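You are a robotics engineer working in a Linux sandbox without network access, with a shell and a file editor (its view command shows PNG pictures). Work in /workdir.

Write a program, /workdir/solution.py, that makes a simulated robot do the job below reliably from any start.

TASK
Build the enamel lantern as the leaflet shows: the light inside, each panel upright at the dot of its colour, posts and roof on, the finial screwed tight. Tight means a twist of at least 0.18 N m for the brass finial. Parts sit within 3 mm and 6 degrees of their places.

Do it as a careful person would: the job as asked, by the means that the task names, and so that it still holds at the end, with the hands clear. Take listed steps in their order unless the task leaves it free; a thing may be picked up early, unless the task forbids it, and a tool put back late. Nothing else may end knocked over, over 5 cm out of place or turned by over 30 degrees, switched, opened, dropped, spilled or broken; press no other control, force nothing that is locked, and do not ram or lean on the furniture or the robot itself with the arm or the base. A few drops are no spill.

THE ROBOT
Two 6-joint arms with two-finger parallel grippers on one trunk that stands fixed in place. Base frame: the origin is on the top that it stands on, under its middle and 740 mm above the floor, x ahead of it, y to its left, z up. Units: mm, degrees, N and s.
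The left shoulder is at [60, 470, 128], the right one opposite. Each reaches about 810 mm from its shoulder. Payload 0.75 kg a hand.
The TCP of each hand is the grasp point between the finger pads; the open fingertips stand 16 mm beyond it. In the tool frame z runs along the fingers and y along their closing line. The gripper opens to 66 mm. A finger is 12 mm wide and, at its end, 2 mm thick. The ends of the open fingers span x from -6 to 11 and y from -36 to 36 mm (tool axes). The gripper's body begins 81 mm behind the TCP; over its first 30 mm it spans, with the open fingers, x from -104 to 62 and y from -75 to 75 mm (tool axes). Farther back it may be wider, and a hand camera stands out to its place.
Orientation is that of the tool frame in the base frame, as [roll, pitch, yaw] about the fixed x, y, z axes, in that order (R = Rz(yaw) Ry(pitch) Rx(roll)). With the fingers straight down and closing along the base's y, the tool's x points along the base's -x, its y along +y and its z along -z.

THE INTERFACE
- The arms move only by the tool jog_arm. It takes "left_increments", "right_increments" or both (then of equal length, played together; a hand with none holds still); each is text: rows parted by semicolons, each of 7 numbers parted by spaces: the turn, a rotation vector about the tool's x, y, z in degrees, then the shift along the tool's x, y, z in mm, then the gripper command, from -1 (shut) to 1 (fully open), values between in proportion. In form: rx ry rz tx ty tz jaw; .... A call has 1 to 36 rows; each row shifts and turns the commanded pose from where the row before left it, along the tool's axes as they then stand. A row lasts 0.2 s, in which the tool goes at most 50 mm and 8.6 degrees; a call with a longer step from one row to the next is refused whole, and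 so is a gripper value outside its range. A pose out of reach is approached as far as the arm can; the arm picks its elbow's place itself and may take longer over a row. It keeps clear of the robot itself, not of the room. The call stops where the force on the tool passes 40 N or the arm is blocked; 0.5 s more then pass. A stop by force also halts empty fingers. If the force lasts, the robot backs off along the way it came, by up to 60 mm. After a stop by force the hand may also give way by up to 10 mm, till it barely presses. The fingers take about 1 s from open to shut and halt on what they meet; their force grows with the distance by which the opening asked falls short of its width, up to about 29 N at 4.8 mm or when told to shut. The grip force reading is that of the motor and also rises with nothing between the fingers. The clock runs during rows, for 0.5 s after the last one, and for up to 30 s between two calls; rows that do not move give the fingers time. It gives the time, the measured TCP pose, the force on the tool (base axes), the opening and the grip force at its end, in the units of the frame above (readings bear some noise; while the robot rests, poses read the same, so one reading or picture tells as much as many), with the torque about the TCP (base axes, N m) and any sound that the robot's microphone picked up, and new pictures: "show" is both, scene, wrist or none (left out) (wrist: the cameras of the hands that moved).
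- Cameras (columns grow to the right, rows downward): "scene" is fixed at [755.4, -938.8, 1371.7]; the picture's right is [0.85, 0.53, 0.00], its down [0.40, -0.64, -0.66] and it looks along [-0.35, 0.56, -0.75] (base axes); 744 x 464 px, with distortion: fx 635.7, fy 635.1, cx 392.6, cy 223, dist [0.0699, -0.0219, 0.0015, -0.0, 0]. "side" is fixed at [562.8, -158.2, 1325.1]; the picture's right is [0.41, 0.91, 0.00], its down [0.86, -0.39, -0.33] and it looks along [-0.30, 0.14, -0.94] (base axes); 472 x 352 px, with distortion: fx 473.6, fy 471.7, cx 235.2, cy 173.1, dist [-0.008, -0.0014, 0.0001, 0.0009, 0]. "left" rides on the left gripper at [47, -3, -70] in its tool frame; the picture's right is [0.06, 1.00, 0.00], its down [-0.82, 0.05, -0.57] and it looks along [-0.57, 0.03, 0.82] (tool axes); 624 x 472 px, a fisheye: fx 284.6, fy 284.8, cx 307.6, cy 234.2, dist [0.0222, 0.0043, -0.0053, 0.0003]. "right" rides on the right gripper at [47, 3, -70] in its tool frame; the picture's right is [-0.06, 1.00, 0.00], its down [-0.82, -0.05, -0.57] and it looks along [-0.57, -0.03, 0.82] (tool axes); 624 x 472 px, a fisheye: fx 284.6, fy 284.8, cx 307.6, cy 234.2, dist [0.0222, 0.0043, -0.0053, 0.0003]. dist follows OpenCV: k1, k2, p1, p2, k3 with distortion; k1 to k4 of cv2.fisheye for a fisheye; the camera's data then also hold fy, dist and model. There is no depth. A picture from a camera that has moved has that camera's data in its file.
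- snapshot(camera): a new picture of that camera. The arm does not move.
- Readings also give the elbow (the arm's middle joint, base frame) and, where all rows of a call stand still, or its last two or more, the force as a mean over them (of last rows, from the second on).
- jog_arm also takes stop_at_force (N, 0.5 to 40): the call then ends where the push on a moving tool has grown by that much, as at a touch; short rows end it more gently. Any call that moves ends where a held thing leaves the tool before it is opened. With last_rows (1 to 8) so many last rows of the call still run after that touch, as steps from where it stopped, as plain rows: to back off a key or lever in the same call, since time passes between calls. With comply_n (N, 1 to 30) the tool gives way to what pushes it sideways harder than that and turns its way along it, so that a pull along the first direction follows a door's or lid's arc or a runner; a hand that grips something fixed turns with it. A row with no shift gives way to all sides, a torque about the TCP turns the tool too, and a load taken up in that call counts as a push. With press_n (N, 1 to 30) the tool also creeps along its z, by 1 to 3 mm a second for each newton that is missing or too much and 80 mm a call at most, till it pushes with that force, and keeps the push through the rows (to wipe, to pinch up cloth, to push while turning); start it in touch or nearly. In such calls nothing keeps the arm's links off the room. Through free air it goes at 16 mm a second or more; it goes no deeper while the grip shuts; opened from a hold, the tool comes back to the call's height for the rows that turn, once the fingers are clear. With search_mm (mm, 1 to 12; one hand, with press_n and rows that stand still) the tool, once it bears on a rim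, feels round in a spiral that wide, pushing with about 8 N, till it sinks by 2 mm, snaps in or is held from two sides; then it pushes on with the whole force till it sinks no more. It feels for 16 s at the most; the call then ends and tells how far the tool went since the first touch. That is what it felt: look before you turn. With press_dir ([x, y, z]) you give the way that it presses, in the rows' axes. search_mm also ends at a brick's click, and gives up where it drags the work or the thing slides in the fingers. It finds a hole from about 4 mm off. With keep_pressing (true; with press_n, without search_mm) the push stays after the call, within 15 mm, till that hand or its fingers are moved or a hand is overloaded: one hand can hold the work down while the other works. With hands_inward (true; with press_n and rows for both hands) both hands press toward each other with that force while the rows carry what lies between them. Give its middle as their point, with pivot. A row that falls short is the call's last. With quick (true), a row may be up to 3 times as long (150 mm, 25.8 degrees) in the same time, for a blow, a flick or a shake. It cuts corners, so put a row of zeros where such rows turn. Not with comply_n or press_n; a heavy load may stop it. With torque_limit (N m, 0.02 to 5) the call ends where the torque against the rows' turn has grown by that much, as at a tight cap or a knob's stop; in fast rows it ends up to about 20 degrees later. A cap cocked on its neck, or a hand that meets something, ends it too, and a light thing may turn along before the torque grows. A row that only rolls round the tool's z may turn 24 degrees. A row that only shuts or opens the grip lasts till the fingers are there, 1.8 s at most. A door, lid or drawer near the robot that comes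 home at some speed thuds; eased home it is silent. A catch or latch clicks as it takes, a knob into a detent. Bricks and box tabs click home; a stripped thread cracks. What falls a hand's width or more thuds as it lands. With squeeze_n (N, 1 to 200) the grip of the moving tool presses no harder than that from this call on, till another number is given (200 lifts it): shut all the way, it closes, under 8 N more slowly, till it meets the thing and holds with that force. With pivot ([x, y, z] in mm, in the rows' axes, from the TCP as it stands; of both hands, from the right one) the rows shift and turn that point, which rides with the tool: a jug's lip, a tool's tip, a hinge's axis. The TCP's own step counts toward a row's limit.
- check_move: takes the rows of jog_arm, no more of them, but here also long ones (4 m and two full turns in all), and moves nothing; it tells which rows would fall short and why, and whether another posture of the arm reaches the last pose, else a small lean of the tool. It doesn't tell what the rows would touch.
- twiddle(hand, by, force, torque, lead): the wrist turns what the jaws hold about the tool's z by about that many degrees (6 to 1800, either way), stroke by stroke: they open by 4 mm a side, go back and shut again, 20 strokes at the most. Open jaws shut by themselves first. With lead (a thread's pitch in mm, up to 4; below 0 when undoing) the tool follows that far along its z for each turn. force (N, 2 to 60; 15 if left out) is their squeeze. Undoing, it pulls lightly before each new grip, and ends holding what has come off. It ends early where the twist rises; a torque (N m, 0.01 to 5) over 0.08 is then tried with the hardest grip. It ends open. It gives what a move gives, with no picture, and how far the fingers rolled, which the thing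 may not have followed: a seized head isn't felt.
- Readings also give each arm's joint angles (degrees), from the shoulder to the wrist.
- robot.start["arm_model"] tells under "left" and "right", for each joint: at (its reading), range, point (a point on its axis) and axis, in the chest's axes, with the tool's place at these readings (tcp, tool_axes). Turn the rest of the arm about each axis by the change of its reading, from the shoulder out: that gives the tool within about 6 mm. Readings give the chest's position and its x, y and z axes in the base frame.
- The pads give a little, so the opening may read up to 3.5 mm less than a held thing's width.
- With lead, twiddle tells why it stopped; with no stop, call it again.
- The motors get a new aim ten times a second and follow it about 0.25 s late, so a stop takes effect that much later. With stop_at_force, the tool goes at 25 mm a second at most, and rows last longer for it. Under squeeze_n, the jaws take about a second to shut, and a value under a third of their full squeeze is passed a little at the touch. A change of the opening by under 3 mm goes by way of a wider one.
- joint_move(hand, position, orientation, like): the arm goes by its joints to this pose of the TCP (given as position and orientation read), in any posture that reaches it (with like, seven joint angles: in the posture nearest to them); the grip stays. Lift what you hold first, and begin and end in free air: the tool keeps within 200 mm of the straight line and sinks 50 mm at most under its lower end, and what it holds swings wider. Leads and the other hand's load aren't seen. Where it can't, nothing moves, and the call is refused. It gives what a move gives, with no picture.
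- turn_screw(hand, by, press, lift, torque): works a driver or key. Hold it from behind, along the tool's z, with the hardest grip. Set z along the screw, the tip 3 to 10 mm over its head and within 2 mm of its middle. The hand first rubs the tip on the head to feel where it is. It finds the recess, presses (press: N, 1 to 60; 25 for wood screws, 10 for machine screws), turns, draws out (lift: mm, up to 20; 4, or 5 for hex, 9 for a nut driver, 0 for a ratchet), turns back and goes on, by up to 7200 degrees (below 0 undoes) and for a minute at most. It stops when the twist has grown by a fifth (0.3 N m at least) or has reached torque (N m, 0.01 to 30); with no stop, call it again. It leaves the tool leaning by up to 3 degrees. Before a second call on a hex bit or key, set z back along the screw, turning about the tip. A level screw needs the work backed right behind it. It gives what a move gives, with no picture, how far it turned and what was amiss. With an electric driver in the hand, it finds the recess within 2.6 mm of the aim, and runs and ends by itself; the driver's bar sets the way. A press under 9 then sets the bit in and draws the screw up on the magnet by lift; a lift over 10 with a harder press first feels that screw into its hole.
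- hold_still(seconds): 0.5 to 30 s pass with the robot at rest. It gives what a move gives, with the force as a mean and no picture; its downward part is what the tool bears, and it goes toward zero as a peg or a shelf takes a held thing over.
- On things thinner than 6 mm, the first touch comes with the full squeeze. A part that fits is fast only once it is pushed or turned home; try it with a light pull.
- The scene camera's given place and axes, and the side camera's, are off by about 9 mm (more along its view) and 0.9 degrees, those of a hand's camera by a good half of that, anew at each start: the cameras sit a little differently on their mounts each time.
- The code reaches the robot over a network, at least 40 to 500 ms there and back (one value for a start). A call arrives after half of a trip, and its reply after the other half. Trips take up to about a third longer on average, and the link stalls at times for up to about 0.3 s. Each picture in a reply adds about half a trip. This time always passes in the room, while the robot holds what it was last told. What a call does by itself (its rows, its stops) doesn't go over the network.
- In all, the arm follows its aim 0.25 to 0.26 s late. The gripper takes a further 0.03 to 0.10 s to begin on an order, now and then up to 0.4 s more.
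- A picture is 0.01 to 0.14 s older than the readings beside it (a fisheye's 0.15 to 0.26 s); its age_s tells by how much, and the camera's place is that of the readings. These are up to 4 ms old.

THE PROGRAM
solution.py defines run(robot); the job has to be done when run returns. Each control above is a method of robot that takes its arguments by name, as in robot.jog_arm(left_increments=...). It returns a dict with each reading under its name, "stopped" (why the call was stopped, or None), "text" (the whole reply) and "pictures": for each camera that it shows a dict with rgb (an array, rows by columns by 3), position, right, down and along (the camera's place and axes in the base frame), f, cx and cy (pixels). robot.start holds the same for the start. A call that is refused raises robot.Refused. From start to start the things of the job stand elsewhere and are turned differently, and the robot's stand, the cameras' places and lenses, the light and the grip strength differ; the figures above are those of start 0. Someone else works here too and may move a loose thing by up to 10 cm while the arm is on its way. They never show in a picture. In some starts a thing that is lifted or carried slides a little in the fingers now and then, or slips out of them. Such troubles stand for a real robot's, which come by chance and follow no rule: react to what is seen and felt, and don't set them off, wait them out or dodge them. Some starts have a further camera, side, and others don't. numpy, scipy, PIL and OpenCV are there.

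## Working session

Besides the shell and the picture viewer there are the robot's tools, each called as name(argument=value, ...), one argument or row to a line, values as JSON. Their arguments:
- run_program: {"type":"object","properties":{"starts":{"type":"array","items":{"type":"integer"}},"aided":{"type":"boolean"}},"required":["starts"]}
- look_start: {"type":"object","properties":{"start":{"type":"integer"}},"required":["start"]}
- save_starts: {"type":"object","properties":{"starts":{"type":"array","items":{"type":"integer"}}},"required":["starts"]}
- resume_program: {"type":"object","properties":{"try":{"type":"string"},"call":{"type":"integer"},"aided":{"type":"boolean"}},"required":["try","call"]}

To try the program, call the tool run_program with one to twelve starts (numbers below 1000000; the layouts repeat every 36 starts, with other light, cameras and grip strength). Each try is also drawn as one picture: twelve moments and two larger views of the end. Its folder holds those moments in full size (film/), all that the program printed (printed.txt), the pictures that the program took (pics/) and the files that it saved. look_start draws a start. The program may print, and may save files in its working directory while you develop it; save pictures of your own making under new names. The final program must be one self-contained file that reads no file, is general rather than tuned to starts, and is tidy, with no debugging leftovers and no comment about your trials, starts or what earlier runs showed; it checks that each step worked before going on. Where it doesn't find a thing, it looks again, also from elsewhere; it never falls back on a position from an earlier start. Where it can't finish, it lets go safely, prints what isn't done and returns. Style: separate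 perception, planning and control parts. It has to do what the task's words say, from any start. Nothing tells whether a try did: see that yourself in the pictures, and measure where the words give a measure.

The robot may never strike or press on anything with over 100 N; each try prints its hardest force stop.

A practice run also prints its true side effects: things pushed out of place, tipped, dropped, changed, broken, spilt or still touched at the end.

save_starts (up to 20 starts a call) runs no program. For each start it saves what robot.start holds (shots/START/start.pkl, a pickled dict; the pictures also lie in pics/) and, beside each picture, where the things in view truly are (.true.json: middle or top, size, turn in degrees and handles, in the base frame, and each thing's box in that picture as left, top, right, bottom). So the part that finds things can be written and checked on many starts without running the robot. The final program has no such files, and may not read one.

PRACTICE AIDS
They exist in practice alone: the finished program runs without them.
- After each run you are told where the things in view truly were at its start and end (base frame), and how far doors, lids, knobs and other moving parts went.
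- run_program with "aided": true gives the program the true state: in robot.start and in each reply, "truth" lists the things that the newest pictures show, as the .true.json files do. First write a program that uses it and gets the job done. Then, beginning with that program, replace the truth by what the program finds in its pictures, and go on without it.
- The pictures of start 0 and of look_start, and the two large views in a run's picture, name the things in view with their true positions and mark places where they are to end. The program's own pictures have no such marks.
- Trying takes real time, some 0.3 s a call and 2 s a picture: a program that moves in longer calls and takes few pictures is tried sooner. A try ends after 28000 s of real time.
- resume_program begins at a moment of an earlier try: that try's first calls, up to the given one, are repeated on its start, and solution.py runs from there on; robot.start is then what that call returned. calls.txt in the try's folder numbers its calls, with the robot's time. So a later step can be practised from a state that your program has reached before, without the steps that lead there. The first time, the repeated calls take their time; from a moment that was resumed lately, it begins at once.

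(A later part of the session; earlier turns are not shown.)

```bash
cd /workdir; cat > summ.py <<'E'
import json,glob,pickle,numpy as np
for s in range(40):
    d=pickle.load(open(f'shots/{s}/start.pkl','rb'))
    th={}
    for f in glob.glob(f'shots/{s}/pics/*.true.json'):
        for t in json.load(open(f))['things']:
            th[(t['name'],tuple(t['centre']))]=t
    print('==',s,list(d['pictures']),d['pictures']['scene']['position'],d['pictures']['scene']['rgb'].shape,d['pictures']['left']['rgb'].shape,d['left_position'],d['right_position'],d['chest position'],d['arm_model']['left']['point'][1])
    if s<12 or s>35:
      for k,t in sorted(th.items()):
        print('   ',t['name'],t['centre'],t['size'],t['yaw'],t['tilt'])
E
python3 summ.py
```

```text
== 0 ['scene', 'right', 'left', 'side'] [ 755.4 -938.8 1371.7] (464, 744, 3) (472, 624, 3) [336.8, 104.4, 215.9] [351.9, -225.5, 217.8] [0.1, 0.1, 127.8] [60.0, 470.0, 0.0]
    blue crane panel [50.0, -190.0, 67.0] [46.0, 6.0, 114.0] 90.0 0
    blue crane panel [200.0, -280.0, 67.0] [46.0, 6.0, 114.0] 90.0 0
    brass finial [344.0, -213.0, 20.0] [27.0, 27.0, 39.0] -120.0 0
    cream ring light [326.0, -335.0, 23.0] [40.0, 38.0, 37.0] 49.0 18
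    green lantern roof [238.0, 249.0, 34.0] [188.0, 163.0, 47.0] -3.0 0
    lantern base [252.0, 6.0, 94.0] [188.0, 163.0, 187.0] -56.0 0
    red lantern post [40.0, 195.0, 63.0] [16.0, 16.0, 105.0] 90.0 0
    red lantern post [40.0, 255.0, 63.0] [16.0, 16.0, 105.0] 90.0 0
    red lantern post [40.0, 315.0, 63.0] [16.0, 16.0, 105.0] 90.0 0
    red lantern post [95.0, 195.0, 63.0] [16.0, 16.0, 105.0] 90.0 0
    red lantern post [95.0, 255.0, 63.0] [16.0, 16.0, 105.0] 90.0 0
    red lantern post [95.0, 315.0, 63.0] [16.0, 16.0, 105.0] 90.0 0
    teal pine panel [125.0, -190.0, 67.0] [46.0, 6.0, 114.0] 90.0 0
    teal pine panel [200.0, -190.0, 67.0] [46.0, 6.0, 114.0] 90.0 0
    yellow blossom panel [50.0, -280.0, 67.0] [46.0, 6.0, 114.0] 90.0 0
    yellow blossom panel [125.0, -280.0, 67.0] [46.0, 6.0, 114.0] 90.0 0
== 1 ['scene', 'right', 'left', 'side'] [  792.1 -1056.8  1253.6] (464, 744, 3) (472, 624, 3) [338.6, 99.7, 215.9] [302.0, -184.0, 247.2] [-0.1, -0.0, 127.9] [60.0, 470.0, 0.0]
    blue crane panel [50.0, -190.0, 67.0] [46.0, 6.0, 114.0] 90.0 0
    blue crane panel [200.0, -280.0, 67.0] [46.0, 6.0, 114.0] 90.0 0
    brass finial [344.0, -209.0, 13.0] [27.0, 27.0, 39.0] -92.0 90
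    cream ring light [312.0, -346.0, 23.0] [40.0, 38.0, 37.0] -167.0 16
    green lantern roof [240.0, 300.0, 34.0] [188.0, 163.0, 47.0] 18.0 0
    lantern base [225.0, 24.0, 94.0] [188.0, 163.0, 187.0] -98.0 0
    red lantern post [40.0, 195.0, 63.0] [16.0, 16.0, 105.0] 90.0 0
    red lantern post [40.0, 255.0, 63.0] [16.0, 16.0, 105.0] 90.0 0
    red lantern post [40.0, 315.0, 63.0] [16.0, 16.0, 105.0] 90.0 0
    red lantern post [95.0, 195.0, 63.0] [16.0, 16.0, 105.0] 90.0 0
    red lantern post [95.0, 255.0, 63.0] [16.0, 16.0, 105.0] 90.0 0
    red lantern post [95.0, 315.0, 63.0] [16.0, 16.0, 105.0] 90.0 0
    teal pine panel [125.0, -190.0, 67.0] [46.0, 6.0, 114.0] 90.0 0
    teal pine panel [200.0, -190.0, 67.0] [46.0, 6.0, 114.0] 90.0 0
    yellow blossom panel [50.0, -280.0, 67.0] [46.0, 6.0, 114.0] 90.0 0
    yellow blossom panel [125.0, -280.0, 67.0] [46.0, 6.0, 114.0] 90.0 0
== 2 ['scene', 'right', 'left', 'side'] [ 889.4 -887.1 1268.7] (464, 744, 3) (472, 624, 3) [340.4, 91.6, 215.7] [315.0, -158.9, 245.4] [-0.1, 0.1, 128.1] [60.0, 470.0, 0.0]
    blue crane panel [50.0, -190.0, 67.0] [46.0, 6.0, 114.0] 90.0 0
    blue crane panel [200.0, -280.0, 67.0] [46.0, 6.0, 114.0] 90.0 0
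    brass finial [281.0, -159.0, 30.0] [27.0, 27.0, 39.0] 138.0 0
    cream ring light [274.0, -264.0, 29.0] [40.0, 38.0, 37.0] -89.0 0
    green lantern roof [220.0, 255.0, 34.0] [188.0, 163.0, 47.0] 90.0 0
    lantern base [244.0, 22.0, 94.0] [188.0, 163.0, 187.0] 83.0 0
    red lantern post [40.0, 195.0, 63.0] [16.0, 16.0, 105.0] 90.0 0
    red lantern post [40.0, 255.0, 63.0] [16.0, 16.0, 105.0] 90.0 0
    red lantern post [40.0, 315.0, 63.0] [16.0, 16.0, 105.0] 90.0 0
    red lantern post [95.0, 195.0, 63.0] [16.0, 16.0, 105.0] 90.0 0
    red lantern post [95.0, 255.0, 63.0] [16.0, 16.0, 105.0] 90.0 0
    red lantern post [95.0, 315.0, 63.0] [16.0, 16.0, 105.0] 90.0 0
    teal pine panel [125.0, -190.0, 67.0] [46.0, 6.0, 114.0] 90.0 0
    teal pine panel [200.0, -190.0, 67.0] [46.0, 6.0, 114.0] 90.0 0
    yellow blossom panel [50.0, -280.0, 67.0] [46.0, 6.0, 114.0] 90.0 0
    yellow blossom panel [125.0, -280.0, 67.0] [46.0, 6.0, 114.0] 90.0 0
== 3 ['scene', 'right', 'left', 'side'] [ 1192.3 -1118.9  1573.3] (464, 744, 3) (472, 624, 3) [341.4, 87.2, 215.8] [324.9, -135.3, 216.9] [-0.3, 0.1, 127.9] [60.0, 470.0, 0.0]
    blue crane panel [50.0, -190.0, 67.0] [46.0, 6.0, 114.0] 90.0 0
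    blue crane panel [200.0, -280.0, 67.0] [46.0, 6.0, 114.0] 90.0 0
    brass finial [310.0, -105.0, 12.0] [27.0, 27.0, 39.0] 124.0 112
    cream ring light [324.0, -261.0, 25.0] [40.0, 38.0, 37.0] -4.0 21
    green lantern roof [254.0, 250.0, 34.0] [188.0, 163.0, 47.0] -174.0 0
    lantern base [216.0, 5.0, 94.0] [188.0, 163.0, 187.0] -80.0 0
    red lantern post [40.0, 195.0, 63.0] [16.0, 16.0, 105.0] 90.0 0
    red lantern post [40.0, 255.0, 63.0] [16.0, 16.0, 105.0] 90.0 0
    red lantern post [40.0, 315.0, 63.0] [16.0, 16.0, 105.0] 90.0 0
    red lantern post [95.0, 195.0, 63.0] [16.0, 16.0, 105.0] 90.0 0
    red lantern post [95.0, 255.0, 63.0] [16.0, 16.0, 105.0] 90.0 0
    red lantern post [95.0, 315.0, 63.0] [16.0, 16.0, 105.0] 90.0 0
    teal pine panel [125.0, -190.0, 67.0] [46.0, 6.0, 114.0] 90.0 0
    teal pine panel [200.0, -190.0, 67.0] [46.0, 6.0, 114.0] 90.0 0
    yellow blossom panel [50.0, -280.0, 67.0] [46.0, 6.0, 114.0] 90.0 0
    yellow blossom panel [125.0, -280.0, 67.0] [46.0, 6.0, 114.0] 90.0 0
== 4 ['scene', 'right', 'left', 'side'] [   86.  -1331.9  1100. ] (464, 744, 3) (472, 624, 3) [344.5, 74.1, 215.8] [323.7, -138.5, 217.1] [-0.1, 0.2, 128.0] [60.0, 470.0, 0.0]
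    blue crane panel [50.0, -190.0, 67.0] [46.0, 6.0, 114.0] 90.0 0
    blue crane panel [200.0, -280.0, 67.0] [46.0, 6.0, 114.0] 90.0 0
    brass finial [296.0, -162.0, 30.0] [27.0, 27.0, 39.0] -134.0 0
    cream ring light [296.0, -363.0, 19.0] [40.0, 38.0, 37.0] -105.0 0
    green lantern roof [261.0, 280.0, 34.0] [188.0, 163.0, 47.0] -5.0 0
    lantern base [278.0, -9.0, 94.0] [188.0, 163.0, 187.0] 65.0 0
    red lantern post [40.0, 195.0, 63.0] [16.0, 16.0, 105.0] 90.0 0
    red lantern post [40.0, 255.0, 63.0] [16.0, 16.0, 105.0] 90.0 0
    red lantern post [40.0, 315.0, 63.0] [16.0, 16.0, 105.0] 90.0 0
    red lantern post [95.0, 195.0, 63.0] [16.0, 16.0, 105.0] 90.0 0
    red lantern post [95.0, 255.0, 63.0] [16.0, 16.0, 105.0] 90.0 0
    red lantern post [95.0, 315.0, 63.0] [16.0, 16.0, 105.0] 90.0 0
    teal pine panel [125.0, -190.0, 67.0] [46.0, 6.0, 114.0] 90.0 0
    teal pine panel [200.0, -190.0, 67.0] [46.0, 6.0, 114.0] 90.0 0
    yellow blossom panel [50.0, -280.0, 67.0] [46.0, 6.0, 114.0] 90.0 0
    yellow blossom panel [125.0, -280.0, 67.0] [46.0, 6.0, 114.0] 90.0 0
== 5 ['scene', 'right', 'left', 'side'] [ 485.9 -661.4  623.4] (464, 744, 3) (472, 624, 3) [337.9, 100.5, 215.3] [316.8, -154.2, 216.1] [0.1, 0.0, 127.9] [60.0, 470.0, 0.0]
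    blue crane panel [53.0, -190.0, 67.0] [46.0, 6.0, 114.0] 90.0 0
    blue crane panel [203.0, -279.0, 67.0] [46.0, 6.0, 114.0] 90.0 0
    brass finial [339.0, -132.0, 13.0] [27.0, 27.0, 39.0] 116.0 90
    cream ring light [304.0, -334.0, 25.0] [40.0, 38.0, 37.0] -173.0 26
    green lantern roof [204.0, 224.0, 34.0] [188.0, 163.0, 47.0] 87.0 0
    lantern base [174.0, -13.0, 94.0] [188.0, 163.0, 187.0] 87.0 0
    red lantern post [40.0, 195.0, 63.0] [16.0, 16.0, 105.0] 90.0 0
    red lantern post [40.0, 255.0, 63.0] [16.0, 16.0, 105.0] 90.0 0
    red lantern post [40.0, 315.0, 63.0] [16.0, 16.0, 105.0] 90.0 0
    red lantern post [95.0, 195.0, 63.0] [16.0, 16.0, 105.0] 90.0 0
    red lantern post [95.0, 255.0, 63.0] [16.0, 16.0, 105.0] 90.0 0
    red lantern post [95.0, 315.0, 63.0] [16.0, 16.0, 105.0] 90.0 0
    teal pine panel [128.0, -189.0, 67.0] [46.0, 6.0, 114.0] 90.0 0
    teal pine panel [203.0, -189.0, 67.0] [46.0, 6.0, 114.0] 90.0 0
    yellow blossom panel [53.0, -280.0, 67.0] [46.0, 6.0, 114.0] 90.0 0
    yellow blossom panel [128.0, -279.0, 67.0] [46.0, 6.0, 114.0] 90.0 0
== 6 ['scene', 'right', 'left', 'side'] [ 813.8 -658.6 1432. ] (464, 744, 3) (472, 624, 3) [326.5, 134.8, 247.3] [320.8, -144.6, 216.9] [0.1, -0.2, 127.9] [60.0, 470.0, 0.0]
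    blue crane panel [50.0, -190.0, 67.0] [46.0, 6.0, 114.0] 90.0 0
    blue crane panel [200.0, -280.0, 67.0] [46.0, 6.0, 114.0] 90.0 0
    brass finial [327.0, -126.0, 20.0] [27.0, 27.0, 39.0] 134.0 0
    cream ring light [246.0, -259.0, 29.0] [40.0, 38.0, 37.0] 144.0 0
    green lantern roof [220.0, 255.0, 34.0] [188.0, 163.0, 47.0] 90.0 0
    lantern base [222.0, 13.0, 94.0] [188.0, 163.0, 187.0] -10.0 0
    red lantern post [40.0, 195.0, 63.0] [16.0, 16.0, 105.0] 90.0 0
    red lantern post [40.0, 255.0, 63.0] [16.0, 16.0, 105.0] 90.0 0
    red lantern post [40.0, 315.0, 63.0] [16.0, 16.0, 105.0] 90.0 0
    red lantern post [95.0, 195.0, 63.0] [16.0, 16.0, 105.0] 90.0 0
    red lantern post [95.0, 255.0, 63.0] [16.0, 16.0, 105.0] 90.0 0
    red lantern post [95.0, 315.0, 63.0] [16.0, 16.0, 105.0] 90.0 0
    teal pine panel [125.0, -190.0, 67.0] [46.0, 6.0, 114.0] 90.0 0
    teal pine panel [200.0, -190.0, 67.0] [46.0, 6.0, 114.0] 90.0 0
    yellow blossom panel [50.0, -280.0, 67.0] [46.0, 6.0, 114.0] 90.0 0
    yellow blossom panel [125.0, -280.0, 67.0] [46.0, 6.0, 114.0] 90.0 0
== 7 ['scene', 'right', 'left', 'side'] [ 1454.6 -1143.3  1358.2] (464, 744, 3) (472, 624, 3) [318.3, 154.0, 284.1] [308.3, -172.0, 272.7] [-0.1, -0.0, 127.8] [60.0, 470.0, 0.0]
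    blue crane panel [50.0, -190.0, 67.0] [46.0, 6.0, 114.0] 90.0 0
    blue crane panel [200.0, -280.0, 67.0] [46.0, 6.0, 114.0] 90.0 0
    brass finial [273.0, -116.0, 13.0] [27.0, 27.0, 39.0] -4.0 90
    cream ring light [321.0, -279.0, 25.0] [40.0, 38.0, 37.0] 58.0 26
    green lantern roof [243.0, 284.0, 34.0] [188.0, 163.0, 47.0] 149.0 0
    lantern base [177.0, 24.0, 94.0] [188.0, 163.0, 187.0] 100.0 0
    red lantern post [40.0, 195.0, 63.0] [16.0, 16.0, 105.0] 90.0 0
    red lantern post [40.0, 255.0, 63.0] [16.0, 16.0, 105.0] 90.0 0
    red lantern post [40.0, 315.0, 63.0] [16.0, 16.0, 105.0] 90.0 0
    red lantern post [95.0, 195.0, 63.0] [16.0, 16.0, 105.0] 90.0 0
    red lantern post [95.0, 255.0, 63.0] [16.0, 16.0, 105.0] 90.0 0
    red lantern post [95.0, 315.0, 63.0] [16.0, 16.0, 105.0] 90.0 0
    teal pine panel [125.0, -190.0, 67.0] [46.0, 6.0, 114.0] 90.0 0
    teal pine panel [200.0, -190.0, 67.0] [46.0, 6.0, 114.0] 90.0 0
    yellow blossom panel [50.0, -280.0, 67.0] [46.0, 6.0, 114.0] 90.0 0
    yellow blossom panel [125.0, -280.0, 67.0] [46.0, 6.0, 114.0] 90.0 0
== 8 ['scene', 'right', 'left', 'side'] [ 513.9 -642.9 1141.8] (464, 744, 3) (472, 624, 3) [321.1, 147.0, 216.0] [313.2, -164.0, 261.5] [0.1, -0.0, 127.8] [60.0, 470.0, 0.0]
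    blue crane panel [63.0, -176.0, 67.0] [46.0, 6.0, 114.0] 87.0 0
    blue crane panel [208.0, -274.0, 67.0] [46.0, 6.0, 114.0] 87.0 0
    brass finial [255.0, -157.0, 30.0] [27.0, 27.0, 39.0] 82.0 0
    cream ring light [240.0, -357.0, 19.0] [40.0, 38.0, 37.0] -2.0 0
    green lantern roof [220.0, 255.0, 34.0] [188.0, 163.0, 47.0] 90.0 0
    lantern base [172.0, 2.0, 94.0] [188.0, 163.0, 187.0] 99.0 0
    red lantern post [40.0, 195.0, 63.0] [16.0, 16.0, 105.0] 90.0 0
    red lantern post [40.0, 255.0, 63.0] [16.0, 16.0, 105.0] 90.0 0
    red lantern post [40.0, 315.0, 63.0] [16.0, 16.0, 105.0] 90.0 0
    red lantern post [95.0, 195.0, 63.0] [16.0, 16.0, 105.0] 90.0 0
    red lantern post [95.0, 255.0, 63.0] [16.0, 16.0, 105.0] 90.0 0
    red lantern post [95.0, 315.0, 63.0] [16.0, 16.0, 105.0] 90.0 0
    teal pine panel [138.0, -180.0, 67.0] [46.0, 6.0, 114.0] 87.0 0
    teal pine panel [213.0, -184.0, 67.0] [46.0, 6.0, 114.0] 87.0 0
    yellow blossom panel [58.0, -266.0, 67.0] [46.0, 6.0, 114.0] 87.0 0
    yellow blossom panel [133.0, -270.0, 67.0] [46.0, 6.0, 114.0] 87.0 0
== 9 ['scene', 'right', 'left', 'side'] [-281.5 -530.2  585.7] (464, 744, 3) (472, 624, 3) [325.5, 136.7, 243.2] [273.2, -90.4, 262.8] [0.1, 0.0, 128.0] [60.0, 470.0, 0.0]
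    blue crane panel [50.0, -190.0, 67.0] [46.0, 6.0, 114.0] 90.0 0
    blue crane panel [200.0, -280.0, 67.0] [46.0, 6.0, 114.0] 90.0 0
    brass finial [262.0, -114.0, 20.0] [27.0, 27.0, 39.0] -180.0 0
    cream ring light [252.0, -299.0, 29.0] [40.0, 38.0, 37.0] 37.0 0
    green lantern roof [220.0, 255.0, 34.0] [188.0, 163.0, 47.0] 90.0 0
    lantern base [265.0, 29.0, 94.0] [188.0, 163.0, 187.0] 90.0 0
    red lantern post [40.0, 195.0, 63.0] [16.0, 16.0, 105.0] 90.0 0
    red lantern post [40.0, 255.0, 63.0] [16.0, 16.0, 105.0] 90.0 0
    red lantern post [40.0, 315.0, 63.0] [16.0, 16.0, 105.0] 90.0 0
    red lantern post [95.0, 195.0, 63.0] [16.0, 16.0, 105.0] 90.0 0
    red lantern post [95.0, 255.0, 63.0] [16.0, 16.0, 105.0] 90.0 0
    red lantern post [95.0, 315.0, 63.0] [16.0, 16.0, 105.0] 90.0 0
    teal pine panel [125.0, -190.0, 67.0] [46.0, 6.0, 114.0] 90.0 0
    teal pine panel [200.0, -190.0, 67.0] [46.0, 6.0, 114.0] 90.0 0
    yellow blossom panel [50.0, -280.0, 67.0] [46.0, 6.0, 114.0] 90.0 0
    yellow blossom panel [125.0, -280.0, 67.0] [46.0, 6.0, 114.0] 90.0 0
== 10 ['scene', 'right', 'left', 'side'] [ 406.4 -452.7  899.5] (464, 744, 3) (472, 624, 3) [329.8, 126.0, 249.3] [322.9, -140.2, 216.0] [0.1, -0.1, 128.0] [60.0, 470.0, 0.0]
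    blue crane panel [50.0, -190.0, 67.0] [46.0, 6.0, 114.0] 90.0 0
    blue crane panel [200.0, -280.0, 67.0] [46.0, 6.0, 114.0] 90.0 0
    brass finial [346.0, -147.0, 20.0] [27.0, 27.0, 39.0] 85.0 0
    cream ring light [300.0, -343.0, 24.0] [40.0, 38.0, 37.0] -146.0 18
    green lantern roof [240.0, 278.0, 34.0] [188.0, 163.0, 47.0] 131.0 0
    lantern base [176.0, 14.0, 94.0] [188.0, 163.0, 187.0] 76.0 0
    red lantern post [40.0, 195.0, 63.0] [16.0, 16.0, 105.0] 90.0 0
    red lantern post [40.0, 255.0, 63.0] [16.0, 16.0, 105.0] 90.0 0
    red lantern post [40.0, 315.0, 63.0] [16.0, 16.0, 105.0] 90.0 0
    red lantern post [95.0, 195.0, 63.0] [16.0, 16.0, 105.0] 90.0 0
    red lantern post [95.0, 255.0, 63.0] [16.0, 16.0, 105.0] 90.0 0
    red lantern post [95.0, 315.0, 63.0] [16.0, 16.0, 105.0] 90.0 0
    teal pine panel [125.0, -190.0, 67.0] [46.0, 6.0, 114.0] 90.0 0
    teal pine panel [200.0, -190.0, 67.0] [46.0, 6.0, 114.0] 90.0 0
    yellow blossom panel [50.0, -280.0, 67.0] [46.0, 6.0, 114.0] 90.0 0
    yellow blossom panel [125.0, -280.0, 67.0] [46.0, 6.0, 114.0] 90.0 0
== 11 ['scene', 'right', 'left', 'side'] [ 526.6 -634.2  605. ] (464, 744, 3) (472, 624, 3) [348.4, 51.2, 214.6] [312.9, -163.4, 237.4] [-0.1, -0.1, 127.8] [60.0, 470.0, 0.0]
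    blue crane panel [50.0, -190.0, 67.0] [46.0, 6.0, 114.0] 90.0 0
    blue crane panel [200.0, -280.0, 67.0] [46.0, 6.0, 114.0] 90.0 0
    brass finial [342.0, -199.0, 20.0] [27.0, 27.0, 39.0] -15.0 0
    cream ring light [329.0, -293.0, 23.0] [40.0, 38.0, 37.0] -121.0 17
    green lantern roof [238.0, 259.0, 34.0] [188.0, 163.0, 47.0] 162.0 0
    lantern base [223.0, -21.0, 94.0] [188.0, 163.0, 187.0] 89.0 0
    red lantern post [40.0, 195.0, 63.0] [16.0, 16.0, 105.0] 90.0 0
    red lantern post [40.0, 255.0, 63.0] [16.0, 16.0, 105.0] 90.0 0
    red lantern post [40.0, 315.0, 63.0] [16.0, 16.0, 105.0] 90.0 0
    red lantern post [95.0, 195.0, 63.0] [16.0, 16.0, 105.0] 90.0 0
    red lantern post [95.0, 255.0, 63.0] [16.0, 16.0, 105.0] 90.0 0
    red lantern post [95.0, 315.0, 63.0] [16.0, 16.0, 105.0] 90.0 0
    teal pine panel [125.0, -190.0, 67.0] [46.0, 6.0, 114.0] 90.0 0
    teal pine panel [200.0, -190.0, 67.0] [46.0, 6.0, 114.0] 90.0 0
    yellow blossom panel [50.0, -280.0, 67.0] [46.0, 6.0, 114.0] 90.0 0
    yellow blossom panel [125.0, -280.0, 67.0] [46.0, 6.0, 114.0] 90.0 0
== 12 ['scene', 'right', 'left', 'side'] [ 644.  -682.  1101.8] (464, 744, 3) (472, 624, 3) [327.3, 133.1, 238.5] [328.3, -126.5, 216.7] [0.0, -0.1, 128.0] [60.0, 470.0, 0.0]
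== 13 ['scene', 'right', 'left', 'side'] [ 1078.  -1292.1  1553.4] (464, 744, 3) (472, 624, 3) [339.3, 93.5, 215.6] [351.8, -225.2, 239.9] [-0.2, 0.0, 128.1] [60.0, 470.0, 0.0]
== 14 ['scene', 'right', 'left', 'side'] [ 479.5 -414.7  831.9] (464, 744, 3) (472, 624, 3) [340.8, 91.4, 251.8] [299.8, -186.9, 257.1] [-0.1, 0.0, 127.9] [60.0, 470.0, 0.0]
== 15 ['scene', 'right', 'left', 'side'] [ 261.9 -973.5  917.4] (464, 744, 3) (472, 624, 3) [339.9, 94.6, 216.0] [318.5, -151.7, 253.1] [0.0, -0.0, 128.0] [60.0, 470.0, 0.0]
== 16 ['scene', 'right', 'left', 'side'] [ 723.  -572.4 1122.1] (464, 744, 3) (472, 624, 3) [374.7, 184.5, 216.8] [331.2, -118.0, 216.2] [-0.1, -0.2, 128.1] [60.0, 470.0, 0.0]
== 17 ['scene', 'right', 'left', 'side'] [ 676.5 -508.   666.2] (464, 744, 3) (472, 624, 3) [322.5, 145.9, 272.1] [296.8, -192.0, 298.6] [0.2, 0.1, 128.0] [60.0, 470.0, 0.0]
== 18 ['scene', 'right', 'left', 'side'] [-171.2 -398.2  832.8] (464, 744, 3) (472, 624, 3) [342.2, 85.8, 238.5] [279.5, -217.8, 324.8] [-0.1, 0.0, 127.9] [60.0, 470.0, 0.0]
== 19 ['scene', 'right', 'left', 'side'] [ 648.4 -571.7 1038.8] (464, 744, 3) (472, 624, 3) [330.7, 123.3, 215.2] [323.0, -141.0, 215.8] [-0.1, 0.1, 128.0] [60.0, 470.0, 0.0]
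== 20 ['scene', 'right', 'left', 'side'] [ 404.7 -484.   873.6] (464, 744, 3) (472, 624, 3) [344.7, 73.1, 215.0] [300.8, -186.1, 282.1] [0.1, -0.0, 128.0] [60.0, 470.0, 0.0]
== 21 ['scene', 'right', 'left', 'side'] [ 668.8 -962.3 1381.8] (464, 744, 3) (472, 624, 3) [338.8, 99.0, 214.9] [331.0, -117.9, 214.9] [0.1, -0.1, 128.0] [60.0, 470.0, 0.0]
== 22 ['scene', 'right', 'left', 'side'] [-195.2 -471.4  714.8] (464, 744, 3) (472, 624, 3) [330.5, 122.6, 216.0] [320.6, -147.5, 272.6] [0.1, 0.0, 127.9] [60.0, 470.0, 0.0]
== 23 ['scene', 'right', 'left', 'side'] [ 790.3 -968.4 1326.4] (464, 744, 3) (472, 624, 3) [347.2, 63.5, 239.6] [311.0, -166.9, 253.5] [0.2, -0.0, 128.1] [60.0, 470.0, 0.0]
== 24 ['scene', 'right', 'left', 'side'] [ 889.8 -791.2 1378.4] (464, 744, 3) (472, 624, 3) [328.1, 129.9, 216.2] [328.7, -124.6, 216.1] [-0.0, -0.1, 128.0] [60.0, 470.0, 0.0]
== 25 ['scene', 'right', 'left', 'side'] [620.8 516.1 731.3] (464, 744, 3) (472, 624, 3) [372.8, 187.7, 215.6] [330.4, -119.8, 215.5] [0.2, 0.1, 127.9] [60.0, 470.0, 0.0]
== 26 ['scene', 'right', 'left', 'side'] [ 917.6 -943.7 1160.2] (464, 744, 3) (472, 624, 3) [320.1, 148.7, 216.0] [367.7, -196.7, 216.1] [-0.1, -0.0, 127.8] [60.0, 470.0, 0.0]
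== 27 ['scene', 'right', 'left', 'side'] [ 554.7 -591.   637.6] (464, 744, 3) (472, 624, 3) [341.4, 88.9, 214.8] [328.6, -124.8, 215.9] [0.0, 0.1, 128.1] [60.0, 470.0, 0.0]
== 28 ['scene', 'right', 'left', 'side'] [ 560.7 -988.3  773.3] (464, 744, 3) (472, 624, 3) [279.0, 74.6, 272.4] [334.7, -250.4, 265.5] [0.1, 0.0, 128.0] [60.0, 470.0, 0.0]
== 29 ['scene', 'right', 'left', 'side'] [ 644.2 -668.5 1041.2] (464, 744, 3) (472, 624, 3) [344.8, 71.9, 215.8] [311.1, -167.5, 255.4] [0.1, 0.1, 127.9] [60.0, 470.0, 0.0]
== 30 ['scene', 'right', 'left', 'side'] [ 959.7 -792.  1284.1] (464, 744, 3) (472, 624, 3) [326.9, 131.8, 216.2] [329.6, -123.5, 216.4] [-0.1, 0.2, 128.0] [60.0, 470.0, 0.0]
== 31 ['scene', 'right', 'left', 'side'] [ 884.9 -761.8  819.6] (464, 744, 3) (472, 624, 3) [339.4, 96.7, 254.7] [283.5, -212.1, 296.4] [-0.1, 0.1, 128.0] [60.0, 470.0, 0.0]
== 32 ['scene', 'right', 'left', 'side'] [ 705.6 -530.4  615.6] (464, 744, 3) (472, 624, 3) [344.5, 75.0, 237.7] [361.0, -209.2, 216.9] [0.1, 0.2, 128.0] [60.0, 470.0, 0.0]
== 33 ['scene', 'right', 'left', 'side'] [ 1100.6 -1336.6  1560.1] (464, 744, 3) (472, 624, 3) [335.4, 109.7, 215.1] [371.0, -245.5, 216.2] [0.0, 0.1, 128.0] [60.0, 470.0, 0.0]
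== 34 ['scene', 'right', 'left', 'side'] [ 433.6 -871.7  926. ] (464, 744, 3) (472, 624, 3) [375.2, 182.6, 215.5] [334.7, -105.9, 214.8] [-0.1, -0.0, 128.2] [60.0, 470.0, 0.0]
== 35 ['scene', 'right', 'left', 'side'] [ 651.5 -676.9 1048.6] (464, 744, 3) (472, 624, 3) [337.2, 104.5, 244.3] [309.7, -168.7, 241.0] [0.2, -0.1, 128.1] [60.0, 470.0, 0.0]
== 36 ['scene', 'right', 'left', 'side'] [ 682.8 -658.3 1079.5] (464, 744, 3) (472, 624, 3) [327.4, 131.1, 216.4] [313.3, -163.7, 217.3] [-0.1, 0.0, 127.9] [60.0, 470.0, 0.0]
    blue crane panel [50.0, -190.0, 67.0] [46.0, 6.0, 114.0] 90.0 0
    blue crane panel [200.0, -280.0, 67.0] [46.0, 6.0, 114.0] 90.0 0
    brass finial [344.0, -213.0, 20.0] [27.0, 27.0, 39.0] -120.0 0
    cream ring light [326.0, -335.0, 23.0] [40.0, 38.0, 37.0] 49.0 18
    green lantern roof [238.0, 249.0, 34.0] [188.0, 163.0, 47.0] -3.0 0
    lantern base [252.0, 6.0, 94.0] [188.0, 163.0, 187.0] -56.0 0
    red lantern post [40.0, 195.0, 63.0] [16.0, 16.0, 105.0] 90.0 0
    red lantern post [40.0, 255.0, 63.0] [16.0, 16.0, 105.0] 90.0 0
    red lantern post [40.0, 315.0, 63.0] [16.0, 16.0, 105.0] 90.0 0
    red lantern post [95.0, 195.0, 63.0] [16.0, 16.0, 105.0] 90.0 0
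    red lantern post [95.0, 255.0, 63.0] [16.0, 16.0, 105.0] 90.0 0
    red lantern post [95.0, 315.0, 63.0] [16.0, 16.0, 105.0] 90.0 0
    teal pine panel [125.0, -190.0, 67.0] [46.0, 6.0, 114.0] 90.0 0
    teal pine panel [200.0, -190.0, 67.0] [46.0, 6.0, 114.0] 90.0 0
    yellow blossom panel [50.0, -280.0, 67.0] [46.0, 6.0, 114.0] 90.0 0
    yellow blossom panel [125.0, -280.0, 67.0] [46.0, 6.0, 114.0] 90.0 0
== 37 ['scene', 'right', 'left', 'side'] [ 739.6 -569.6 1116.5] (464, 744, 3) (472, 624, 3) [342.0, 86.8, 215.5] [347.2, -232.1, 217.9] [-0.1, -0.0, 127.8] [60.0, 470.0, 0.0]
    blue crane panel [50.0, -190.0, 67.0] [46.0, 6.0, 114.0] 90.0 0
    blue crane panel [200.0, -280.0, 67.0] [46.0, 6.0, 114.0] 90.0 0
    brass finial [344.0, -209.0, 13.0] [27.0, 27.0, 39.0] -92.0 90
    cream ring light [312.0, -346.0, 23.0] [40.0, 38.0, 37.0] -167.0 16
    green lantern roof [240.0, 300.0, 34.0] [188.0, 163.0, 47.0] 18.0 0
    lantern base [225.0, 24.0, 94.0] [188.0, 163.0, 187.0] -98.0 0
    red lantern post [40.0, 195.0, 63.0] [16.0, 16.0, 105.0] 90.0 0
    red lantern post [40.0, 255.0, 63.0] [16.0, 16.0, 105.0] 90.0 0
    red lantern post [40.0, 315.0, 63.0] [16.0, 16.0, 105.0] 90.0 0
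    red lantern post [95.0, 195.0, 63.0] [16.0, 16.0, 105.0] 90.0 0
    red lantern post [95.0, 255.0, 63.0] [16.0, 16.0, 105.0] 90.0 0
    red lantern post [95.0, 315.0, 63.0] [16.0, 16.0, 105.0] 90.0 0
    teal pine panel [125.0, -190.0, 67.0] [46.0, 6.0, 114.0] 90.0 0
    teal pine panel [200.0, -190.0, 67.0] [46.0, 6.0, 114.0] 90.0 0
    yellow blossom panel [50.0, -280.0, 67.0] [46.0, 6.0, 114.0] 90.0 0
    yellow blossom panel [125.0, -280.0, 67.0] [46.0, 6.0, 114.0] 90.0 0
== 38 ['scene', 'right', 'left', 'side'] [ 747.8 -843.1 1382. ] (464, 744, 3) (472, 624, 3) [339.3, 97.3, 250.8] [317.4, -154.1, 252.4] [-0.1, 0.1, 128.0] [60.0, 470.0, 0.0]
    blue crane panel [50.0, -190.0, 67.0] [46.0, 6.0, 114.0] 90.0 0
    blue crane panel [200.0, -280.0, 67.0] [46.0, 6.0, 114.0] 90.0 0
    brass finial [281.0, -159.0, 30.0] [27.0, 27.0, 39.0] 138.0 0
    cream ring light [274.0, -264.0, 29.0] [40.0, 38.0, 37.0] -89.0 0
    green lantern roof [220.0, 255.0, 34.0] [188.0, 163.0, 47.0] 90.0 0
    lantern base [244.0, 22.0, 94.0] [188.0, 163.0, 187.0] 83.0 0
    red lantern post [40.0, 195.0, 63.0] [16.0, 16.0, 105.0] 90.0 0
    red lantern post [40.0, 255.0, 63.0] [16.0, 16.0, 105.0] 90.0 0
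    red lantern post [40.0, 315.0, 63.0] [16.0, 16.0, 105.0] 90.0 0
    red lantern post [95.0, 195.0, 63.0] [16.0, 16.0, 105.0] 90.0 0
    red lantern post [95.0, 255.0, 63.0] [16.0, 16.0, 105.0] 90.0 0
    red lantern post [95.0, 315.0, 63.0] [16.0, 16.0, 105.0] 90.0 0
    teal pine panel [125.0, -190.0, 67.0] [46.0, 6.0, 114.0] 90.0 0
    teal pine panel [200.0, -190.0, 67.0] [46.0, 6.0, 114.0] 90.0 0
    yellow blossom panel [50.0, -280.0, 67.0] [46.0, 6.0, 114.0] 90.0 0
    yellow blossom panel [125.0, -280.0, 67.0] [46.0, 6.0, 114.0] 90.0 0
== 39 ['scene', 'right', 'left', 'side'] [ 782.5 -589.5  968.6] (464, 744, 3) (472, 624, 3) [336.3, 104.6, 215.6] [320.2, -147.7, 264.4] [-0.0, 0.0, 128.0] [60.0, 470.0, 0.0]
    blue crane panel [50.0, -190.0, 67.0] [46.0, 6.0, 114.0] 90.0 0
    blue crane panel [200.0, -280.0, 67.0] [46.0, 6.0, 114.0] 90.0 0
    brass finial [310.0, -105.0, 12.0] [27.0, 27.0, 39.0] 124.0 112
    cream ring light [324.0, -261.0, 25.0] [40.0, 38.0, 37.0] -4.0 21
    green lantern roof [254.0, 250.0, 34.0] [188.0, 163.0, 47.0] -174.0 0
    lantern base [216.0, 5.0, 94.0] [188.0, 163.0, 187.0] -80.0 0
    red lantern post [40.0, 195.0, 63.0] [16.0, 16.0, 105.0] 90.0 0
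    red lantern post [40.0, 255.0, 63.0] [16.0, 16.0, 105.0] 90.0 0
    red lantern post [40.0, 315.0, 63.0] [16.0, 16.0, 105.0] 90.0 0
    red lantern post [95.0, 195.0, 63.0] [16.0, 16.0, 105.0] 90.0 0
    red lantern post [95.0, 255.0, 63.0] [16.0, 16.0, 105.0] 90.0 0
    red lantern post [95.0, 315.0, 63.0] [16.0, 16.0, 105.0] 90.0 0
    teal pine panel [125.0, -190.0, 67.0] [46.0, 6.0, 114.0] 90.0 0
    teal pine panel [200.0, -190.0, 67.0] [46.0, 6.0, 114.0] 90.0 0
    yellow blossom panel [50.0, -280.0, 67.0] [46.0, 6.0, 114.0] 90.0 0
    yellow blossom panel [125.0, -280.0, 67.0] [46.0, 6.0, 114.0] 90.0 0
```

```bash
cd /workdir; cat > summ2.py <<'E'
import json,glob,pickle,numpy as np
def truth(s):
    th={}
    for f in glob.glob(f'shots/{s}/pics/*.true.json'):
        for t in json.load(open(f))['things']:
            th[(t['name'],tuple(t['centre']))]=t
    return list(th.values())
if __name__=='__main__':
  for s in range(36):
    T=truth(s)
    def g(n): return [t for t in T if n in t['name']]
    o=f'{s:2d} '
    for n in ['base','roof','finial','light']:
        x=g(n)
        o+=f"{n[0]}:"+(' '.join(str(int(v)) for v in x[0]['centre']+[x[0]['yaw'],x[0]['tilt']]) if x else '-')+' | '
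    p=sorted(g('panel'),key=lambda t:t['centre']); q=sorted(g('post'),key=lambda t:t['centre'])
    o+=f"{len(p)} {p[0]['centre'][:2]} {p[0]['yaw']} {len(q)} {q[0]['centre'][:2]} {q[0]['yaw']}"
    others=[t['name'] for t in T if not any(k in t['name'] for k in ['base','roof','finial','light','panel','post'])]
    print(o,others)
E
python3 summ2.py
python3 -c "
from PIL import Image
im=Image.new('RGB',(744*2,464*3))
for i,s in enumerate([5,9,11,17,25,27]):
    im.paste(Image.open(f'shots/{s}/pics/000_scene.png'),((i%2)*744,(i//2)*464))
im.save('pics/m.png')"
```

```text
 0 b:252 6 94 -56 0 | r:238 249 34 -3 0 | f:344 -213 20 -120 0 | l:326 -335 23 49 18 | 6 [50.0, -280.0] 90.0 6 [40.0, 195.0] 90.0 []
 1 b:225 24 94 -98 0 | r:240 300 34 18 0 | f:344 -209 13 -92 90 | l:312 -346 23 -167 16 | 6 [50.0, -280.0] 90.0 6 [40.0, 195.0] 90.0 []
 2 b:244 22 94 83 0 | r:220 255 34 90 0 | f:281 -159 30 138 0 | l:274 -264 29 -89 0 | 6 [50.0, -280.0] 90.0 6 [40.0, 195.0] 90.0 []
 3 b:216 5 94 -80 0 | r:254 250 34 -174 0 | f:310 -105 12 124 112 | l:324 -261 25 -4 21 | 6 [50.0, -280.0] 90.0 6 [40.0, 195.0] 90.0 []
 4 b:278 -9 94 65 0 | r:261 280 34 -5 0 | f:296 -162 30 -134 0 | l:296 -363 19 -105 0 | 6 [50.0, -280.0] 90.0 6 [40.0, 195.0] 90.0 []
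 5 b:174 -13 94 87 0 | r:204 224 34 87 0 | f:339 -132 13 116 90 | l:304 -334 25 -173 26 | 6 [53.0, -280.0] 90.0 6 [40.0, 195.0] 90.0 []
 6 b:222 13 94 -10 0 | r:220 255 34 90 0 | f:327 -126 20 134 0 | l:246 -259 29 144 0 | 6 [50.0, -280.0] 90.0 6 [40.0, 195.0] 90.0 []
 7 b:177 24 94 100 0 | r:243 284 34 149 0 | f:273 -116 13 -4 90 | l:321 -279 25 58 26 | 6 [50.0, -280.0] 90.0 6 [40.0, 195.0] 90.0 []
 8 b:172 2 94 99 0 | r:220 255 34 90 0 | f:255 -157 30 82 0 | l:240 -357 19 -2 0 | 6 [58.0, -266.0] 87.0 6 [40.0, 195.0] 90.0 []
 9 b:265 29 94 90 0 | r:220 255 34 90 0 | f:262 -114 20 -180 0 | l:252 -299 29 37 0 | 6 [50.0, -280.0] 90.0 6 [40.0, 195.0] 90.0 []
10 b:176 14 94 76 0 | r:240 278 34 131 0 | f:346 -147 20 85 0 | l:300 -343 24 -146 18 | 6 [50.0, -280.0] 90.0 6 [40.0, 195.0] 90.0 []
11 b:223 -21 94 89 0 | r:238 259 34 162 0 | f:342 -199 20 -15 0 | l:329 -293 23 -121 17 | 6 [50.0, -280.0] 90.0 6 [40.0, 195.0] 90.0 []
12 b:265 9 94 135 0 | r:235 260 34 -155 0 | f:263 -170 30 -31 0 | l:262 -373 19 -132 0 | 6 [51.0, -270.0] 90.0 6 [40.0, 195.0] 90.0 []
13 b:241 -7 94 94 0 | r:220 255 34 90 0 | f:260 -155 30 -144 0 | l:267 -318 29 3 0 | 6 [66.0, -271.0] 88.0 6 [40.0, 195.0] 90.0 []
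14 b:262 -8 94 -50 0 | r:220 255 34 90 0 | f:307 -205 30 -98 0 | l:333 -273 19 101 0 | 6 [50.0, -280.0] 90.0 6 [40.0, 195.0] 90.0 []
15 b:222 0 94 109 0 | r:257 245 34 23 0 | f:346 -173 20 179 0 | l:303 -351 19 165 0 | 6 [50.0, -280.0] 90.0 6 [40.0, 195.0] 90.0 []
16 b:236 10 94 -26 0 | r:220 255 34 90 0 | f:259 -141 30 -87 0 | l:256 -350 19 178 90 | 6 [57.0, -267.0] 89.0 6 [40.0, 195.0] 90.0 []
17 b:168 2 94 97 0 | r:232 237 34 -93 0 | f:310 -169 30 11 0 | l:298 -344 24 -128 17 | 6 [59.0, -268.0] 87.0 6 [40.0, 195.0] 90.0 []
18 b:171 -16 94 81 0 | r:220 255 34 90 0 | f:285 -212 30 14 0 | l:252 -301 29 -107 0 | 6 [50.0, -280.0] 90.0 6 [40.0, 195.0] 90.0 []
19 b:166 27 94 96 0 | r:220 255 34 90 0 | f:297 -99 14 -170 90 | l:247 -265 29 95 0 | 6 [58.0, -259.0] 87.0 6 [40.0, 195.0] 90.0 []
20 b:228 -21 94 172 0 | r:220 255 34 90 0 | f:248 -149 30 162 0 | l:321 -340 19 -38 0 | 6 [51.0, -269.0] 88.0 6 [40.0, 195.0] 90.0 []
21 b:161 -4 94 90 0 | r:254 271 34 -91 0 | f:314 -132 30 156 0 | l:316 -327 19 104 0 | 6 [67.0, -259.0] 89.0 6 [40.0, 195.0] 90.0 []
22 b:247 18 94 -98 0 | r:241 280 34 17 0 | f:257 -124 20 -111 0 | l:326 -276 24 -76 19 | 6 [50.0, -280.0] 90.0 6 [40.0, 195.0] 90.0 []
23 b:230 -2 94 63 0 | r:258 293 34 157 0 | f:292 -201 30 -133 0 | l:288 -343 24 96 18 | 6 [50.0, -280.0] 90.0 6 [40.0, 195.0] 90.0 []
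24 b:260 26 94 81 0 | r:220 255 34 90 0 | f:331 -126 20 22 0 | l:270 -326 26 -135 28 | 6 [53.0, -189.0] 92.0 6 [40.0, 195.0] 90.0 []
25 b:155 5 94 90 0 | r:245 259 34 144 0 | f:285 -105 20 35 0 | l:328 -293 24 90 18 | 6 [50.0, -280.0] 90.0 6 [40.0, 195.0] 90.0 []
26 b:173 -2 94 91 0 | r:244 261 34 -13 0 | f:337 -106 13 -45 90 | l:297 -259 29 124 0 | 6 [51.0, -184.0] 91.0 6 [40.0, 195.0] 90.0 []
27 b:168 -11 94 91 0 | r:257 245 34 121 0 | f:314 -101 20 9 0 | l:303 -304 29 -142 0 | 6 [54.0, -277.0] 89.0 6 [40.0, 195.0] 90.0 []
28 b:180 -25 94 86 0 | r:239 251 34 81 0 | f:337 -192 20 16 0 | l:265 -357 19 168 90 | 6 [50.0, -280.0] 90.0 6 [40.0, 195.0] 90.0 []
29 b:234 -4 94 24 0 | r:242 249 34 -147 0 | f:347 -186 14 99 90 | l:308 -301 29 12 0 | 6 [57.0, -183.0] 91.0 6 [40.0, 195.0] 90.0 []
30 b:246 19 94 -84 0 | r:220 255 34 90 0 | f:297 -124 20 -106 0 | l:273 -280 29 90 0 | 6 [50.0, -280.0] 90.0 6 [40.0, 195.0] 90.0 []
31 b:163 -27 94 93 0 | r:246 235 34 150 0 | f:303 -187 30 -87 0 | l:313 -344 24 -42 17 | 6 [50.0, -280.0] 90.0 6 [40.0, 195.0] 90.0 []
32 b:222 -18 94 7 0 | r:233 267 34 178 0 | f:283 -119 13 175 90 | l:338 -329 19 -98 0 | 6 [50.0, -280.0] 90.0 6 [40.0, 195.0] 90.0 []
33 b:180 -12 94 83 0 | r:256 254 34 49 0 | f:346 -183 20 175 0 | l:333 -339 19 153 0 | 6 [50.0, -280.0] 90.0 6 [40.0, 195.0] 90.0 []
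34 b:174 5 94 95 0 | r:233 227 34 -168 0 | f:337 -91 20 -69 0 | l:325 -277 24 11 22 | 6 [52.0, -264.0] 88.0 6 [40.0, 195.0] 90.0 []
35 b:167 -32 94 91 0 | r:213 290 34 179 0 | f:328 -120 13 142 90 | l:247 -345 23 -11 17 | 6 [50.0, -280.0] 90.0 6 [40.0, 195.0] 90.0 []
```

View /workdir/pics/m.png

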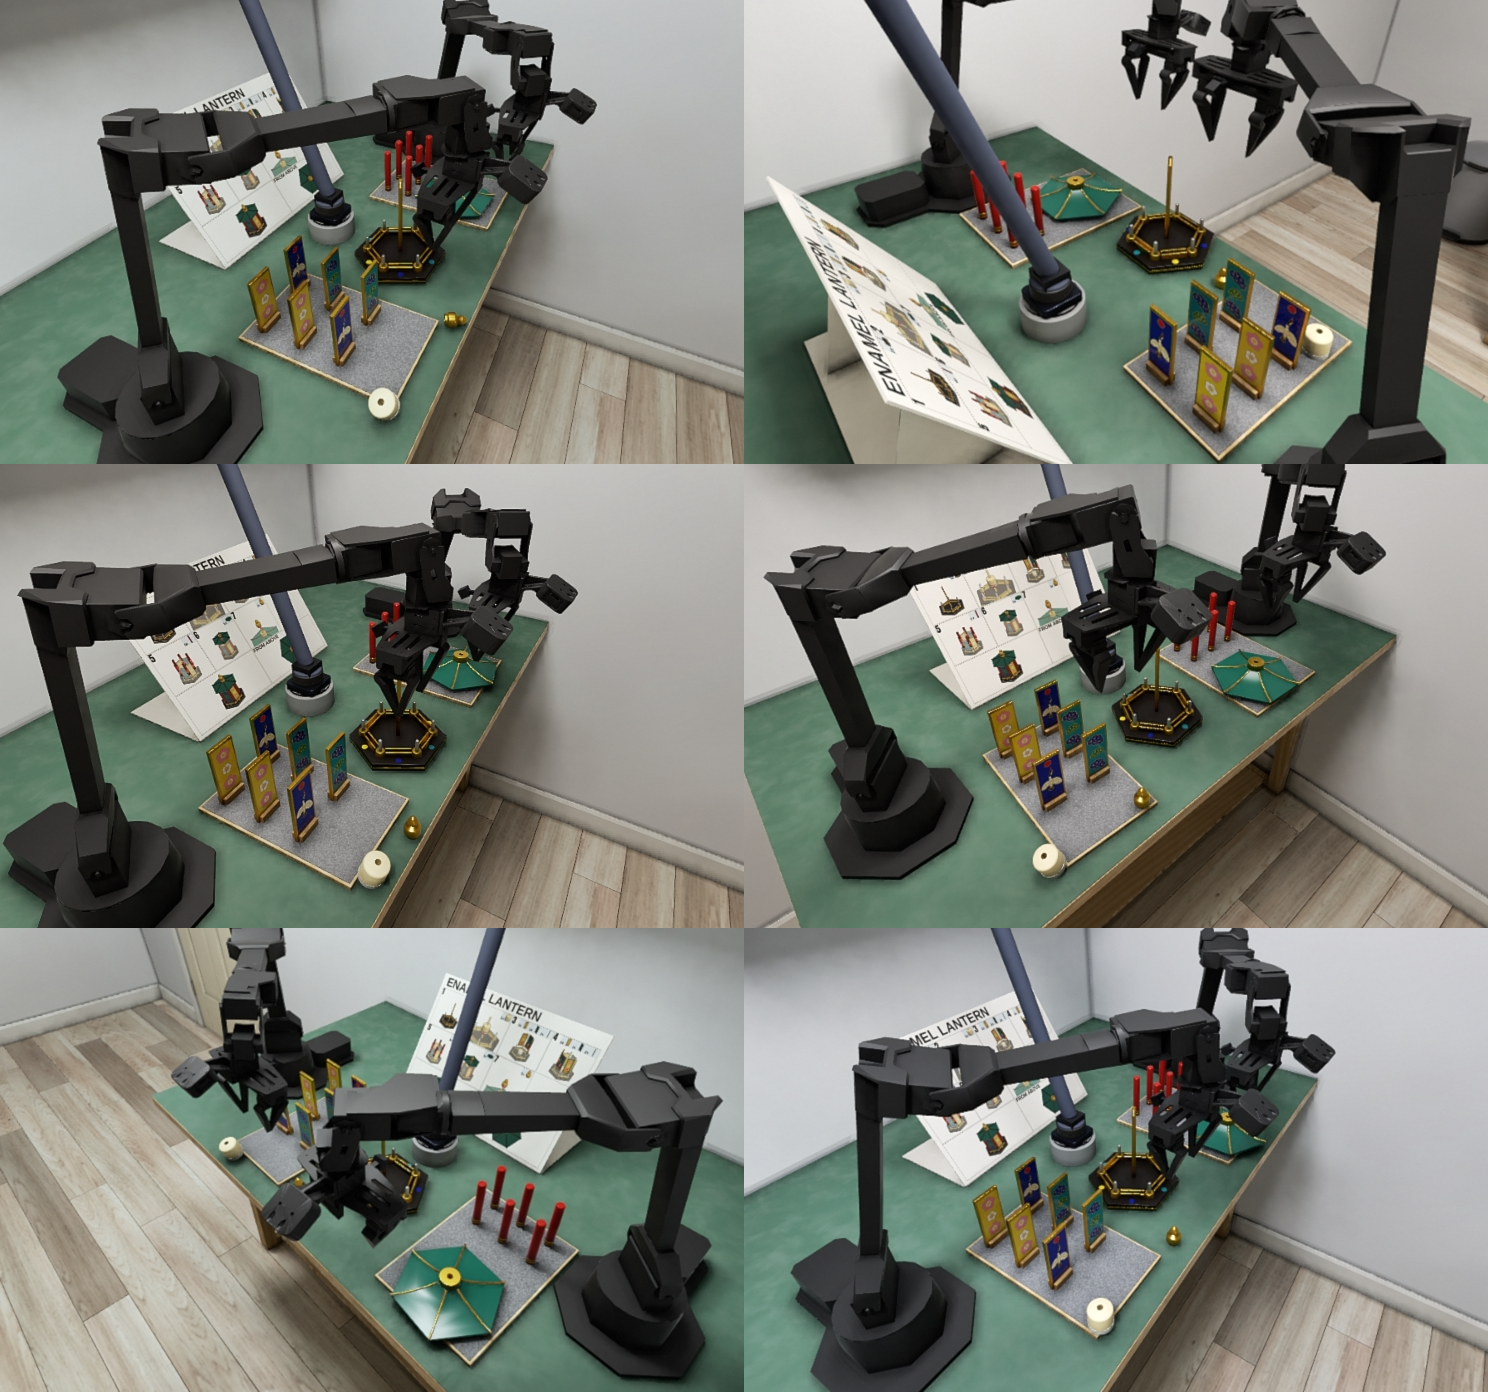

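```bash
mkdir -p /workdir/dev; cd /workdir; cat > dev/lib0.py <<'E'
import numpy as np, time, pickle, os
from scipy.spatial.transform import Rotation as Rot
np.set_printoptions(precision=2,suppress=True,linewidth=200)
def rpy(o): return Rot.from_euler('xyz',o,degrees=True).as_matrix()
def rv(v): return Rot.from_rotvec(np.array(v,float),degrees=True).as_matrix()
DOWN=np.diag([-1.,1,-1])
def ori(yaw=0,pitch=0,roll=0):
    return rv([0,0,yaw])@DOWN@rv([0,pitch,0])@rv([roll,0,0])
class Arm:
    def __init__(s,robot,side):
        s.r=robot;s.side=side;s.last=robot.start
        s.p,s.R=s.meas();s.jaw=1
    def meas(s):
        return np.array(s.last[s.side+'_position'],float),rpy(s.last[s.side+'_orientation'])
    def rows(s,p,R,jaw,step=30,ang=6,hold=0):
        w=Rot.from_matrix(s.R.T@R).as_rotvec(degrees=True)
        n=int(max(1,np.ceil(np.linalg.norm(p-s.p)/step),np.ceil(np.linalg.norm(w)/ang)))
        out=[];Rc=s.R.copy()
        for i in range(n):
            d=Rc.T@((p-s.p)/n)
            out.append([*(w/n),*d,jaw]);Rc=Rc@rv(w/n)
        out+=[[0,0,0,0,0,0,jaw]]*hold
        return out
    def go(s,p=None,R=None,jaw=None,step=30,ang=6,hold=0,quiet=False,**kw):
        p=s.p if p is None else np.array(p,float);R=s.R if R is None else R
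        jaw=s.jaw if jaw is None else jaw
        rows=s.rows(p,R,jaw,step,ang,hold)
        for i in range(0,len(rows),36):
            txt=';'.join(' '.join(f'{x:.4f}' for x in r) for r in rows[i:i+36])
            s.last=s.r.jog_arm(**{s.side+'_increments':txt},**kw)
            if s.last['stopped']: print('STOP',s.last['stopped']);break
        s.p,s.R,s.jaw=p,R,jaw
        mp,mR=s.meas()
        if not quiet: print(s.side,'t',s.last['t'],'cmd',p,'err',mp-p,Rot.from_matrix(mR@R.T).as_rotvec(degrees=True),'F',s.last[s.side+'_force'],'q',s.last[s.side+'_joint angles'],'open',s.last[s.side+'_opening'])
        return s.last
    def snap(s,cam=None):
        r=s.r.snapshot(camera=cam or s.side)
        return r
E
cat > solution.py <<'E'
import sys,os
sys.path.insert(0,'/workdir/dev')
from lib0 import *
def run(robot):
    print(os.getcwd(), [a for a in dir(robot) if not a.startswith('_')])
    R=Arm(robot,'right');L=Arm(robot,'left')
    r=R.go([300,-200,280],ori(0),hold=2); print(r['text']); print(r.keys())
    for i in range(3): R.go(hold=2)
    r=R.snap(); print(r['text']); print(r.keys())
    R.go([150,-130,260],ori(100,20),hold=2); R.snap()
    R.go([20,-130,260],ori(140,20),hold=2); R.snap()
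    R.go([-60,-130,200],ori(150,0),hold=2); R.snap();R.snap('scene');R.snap('side')
    L.go([300,200,280],ori(0),hold=2)
    L.go([150,130,260],ori(-100,20),hold=2); L.snap()
    L.go([20,130,260],ori(-140,20),hold=2); L.snap()
    L.go([-60,130,200],ori(-150,0),hold=2); L.snap();R.snap('scene')
E
```

```text
(no output)
```

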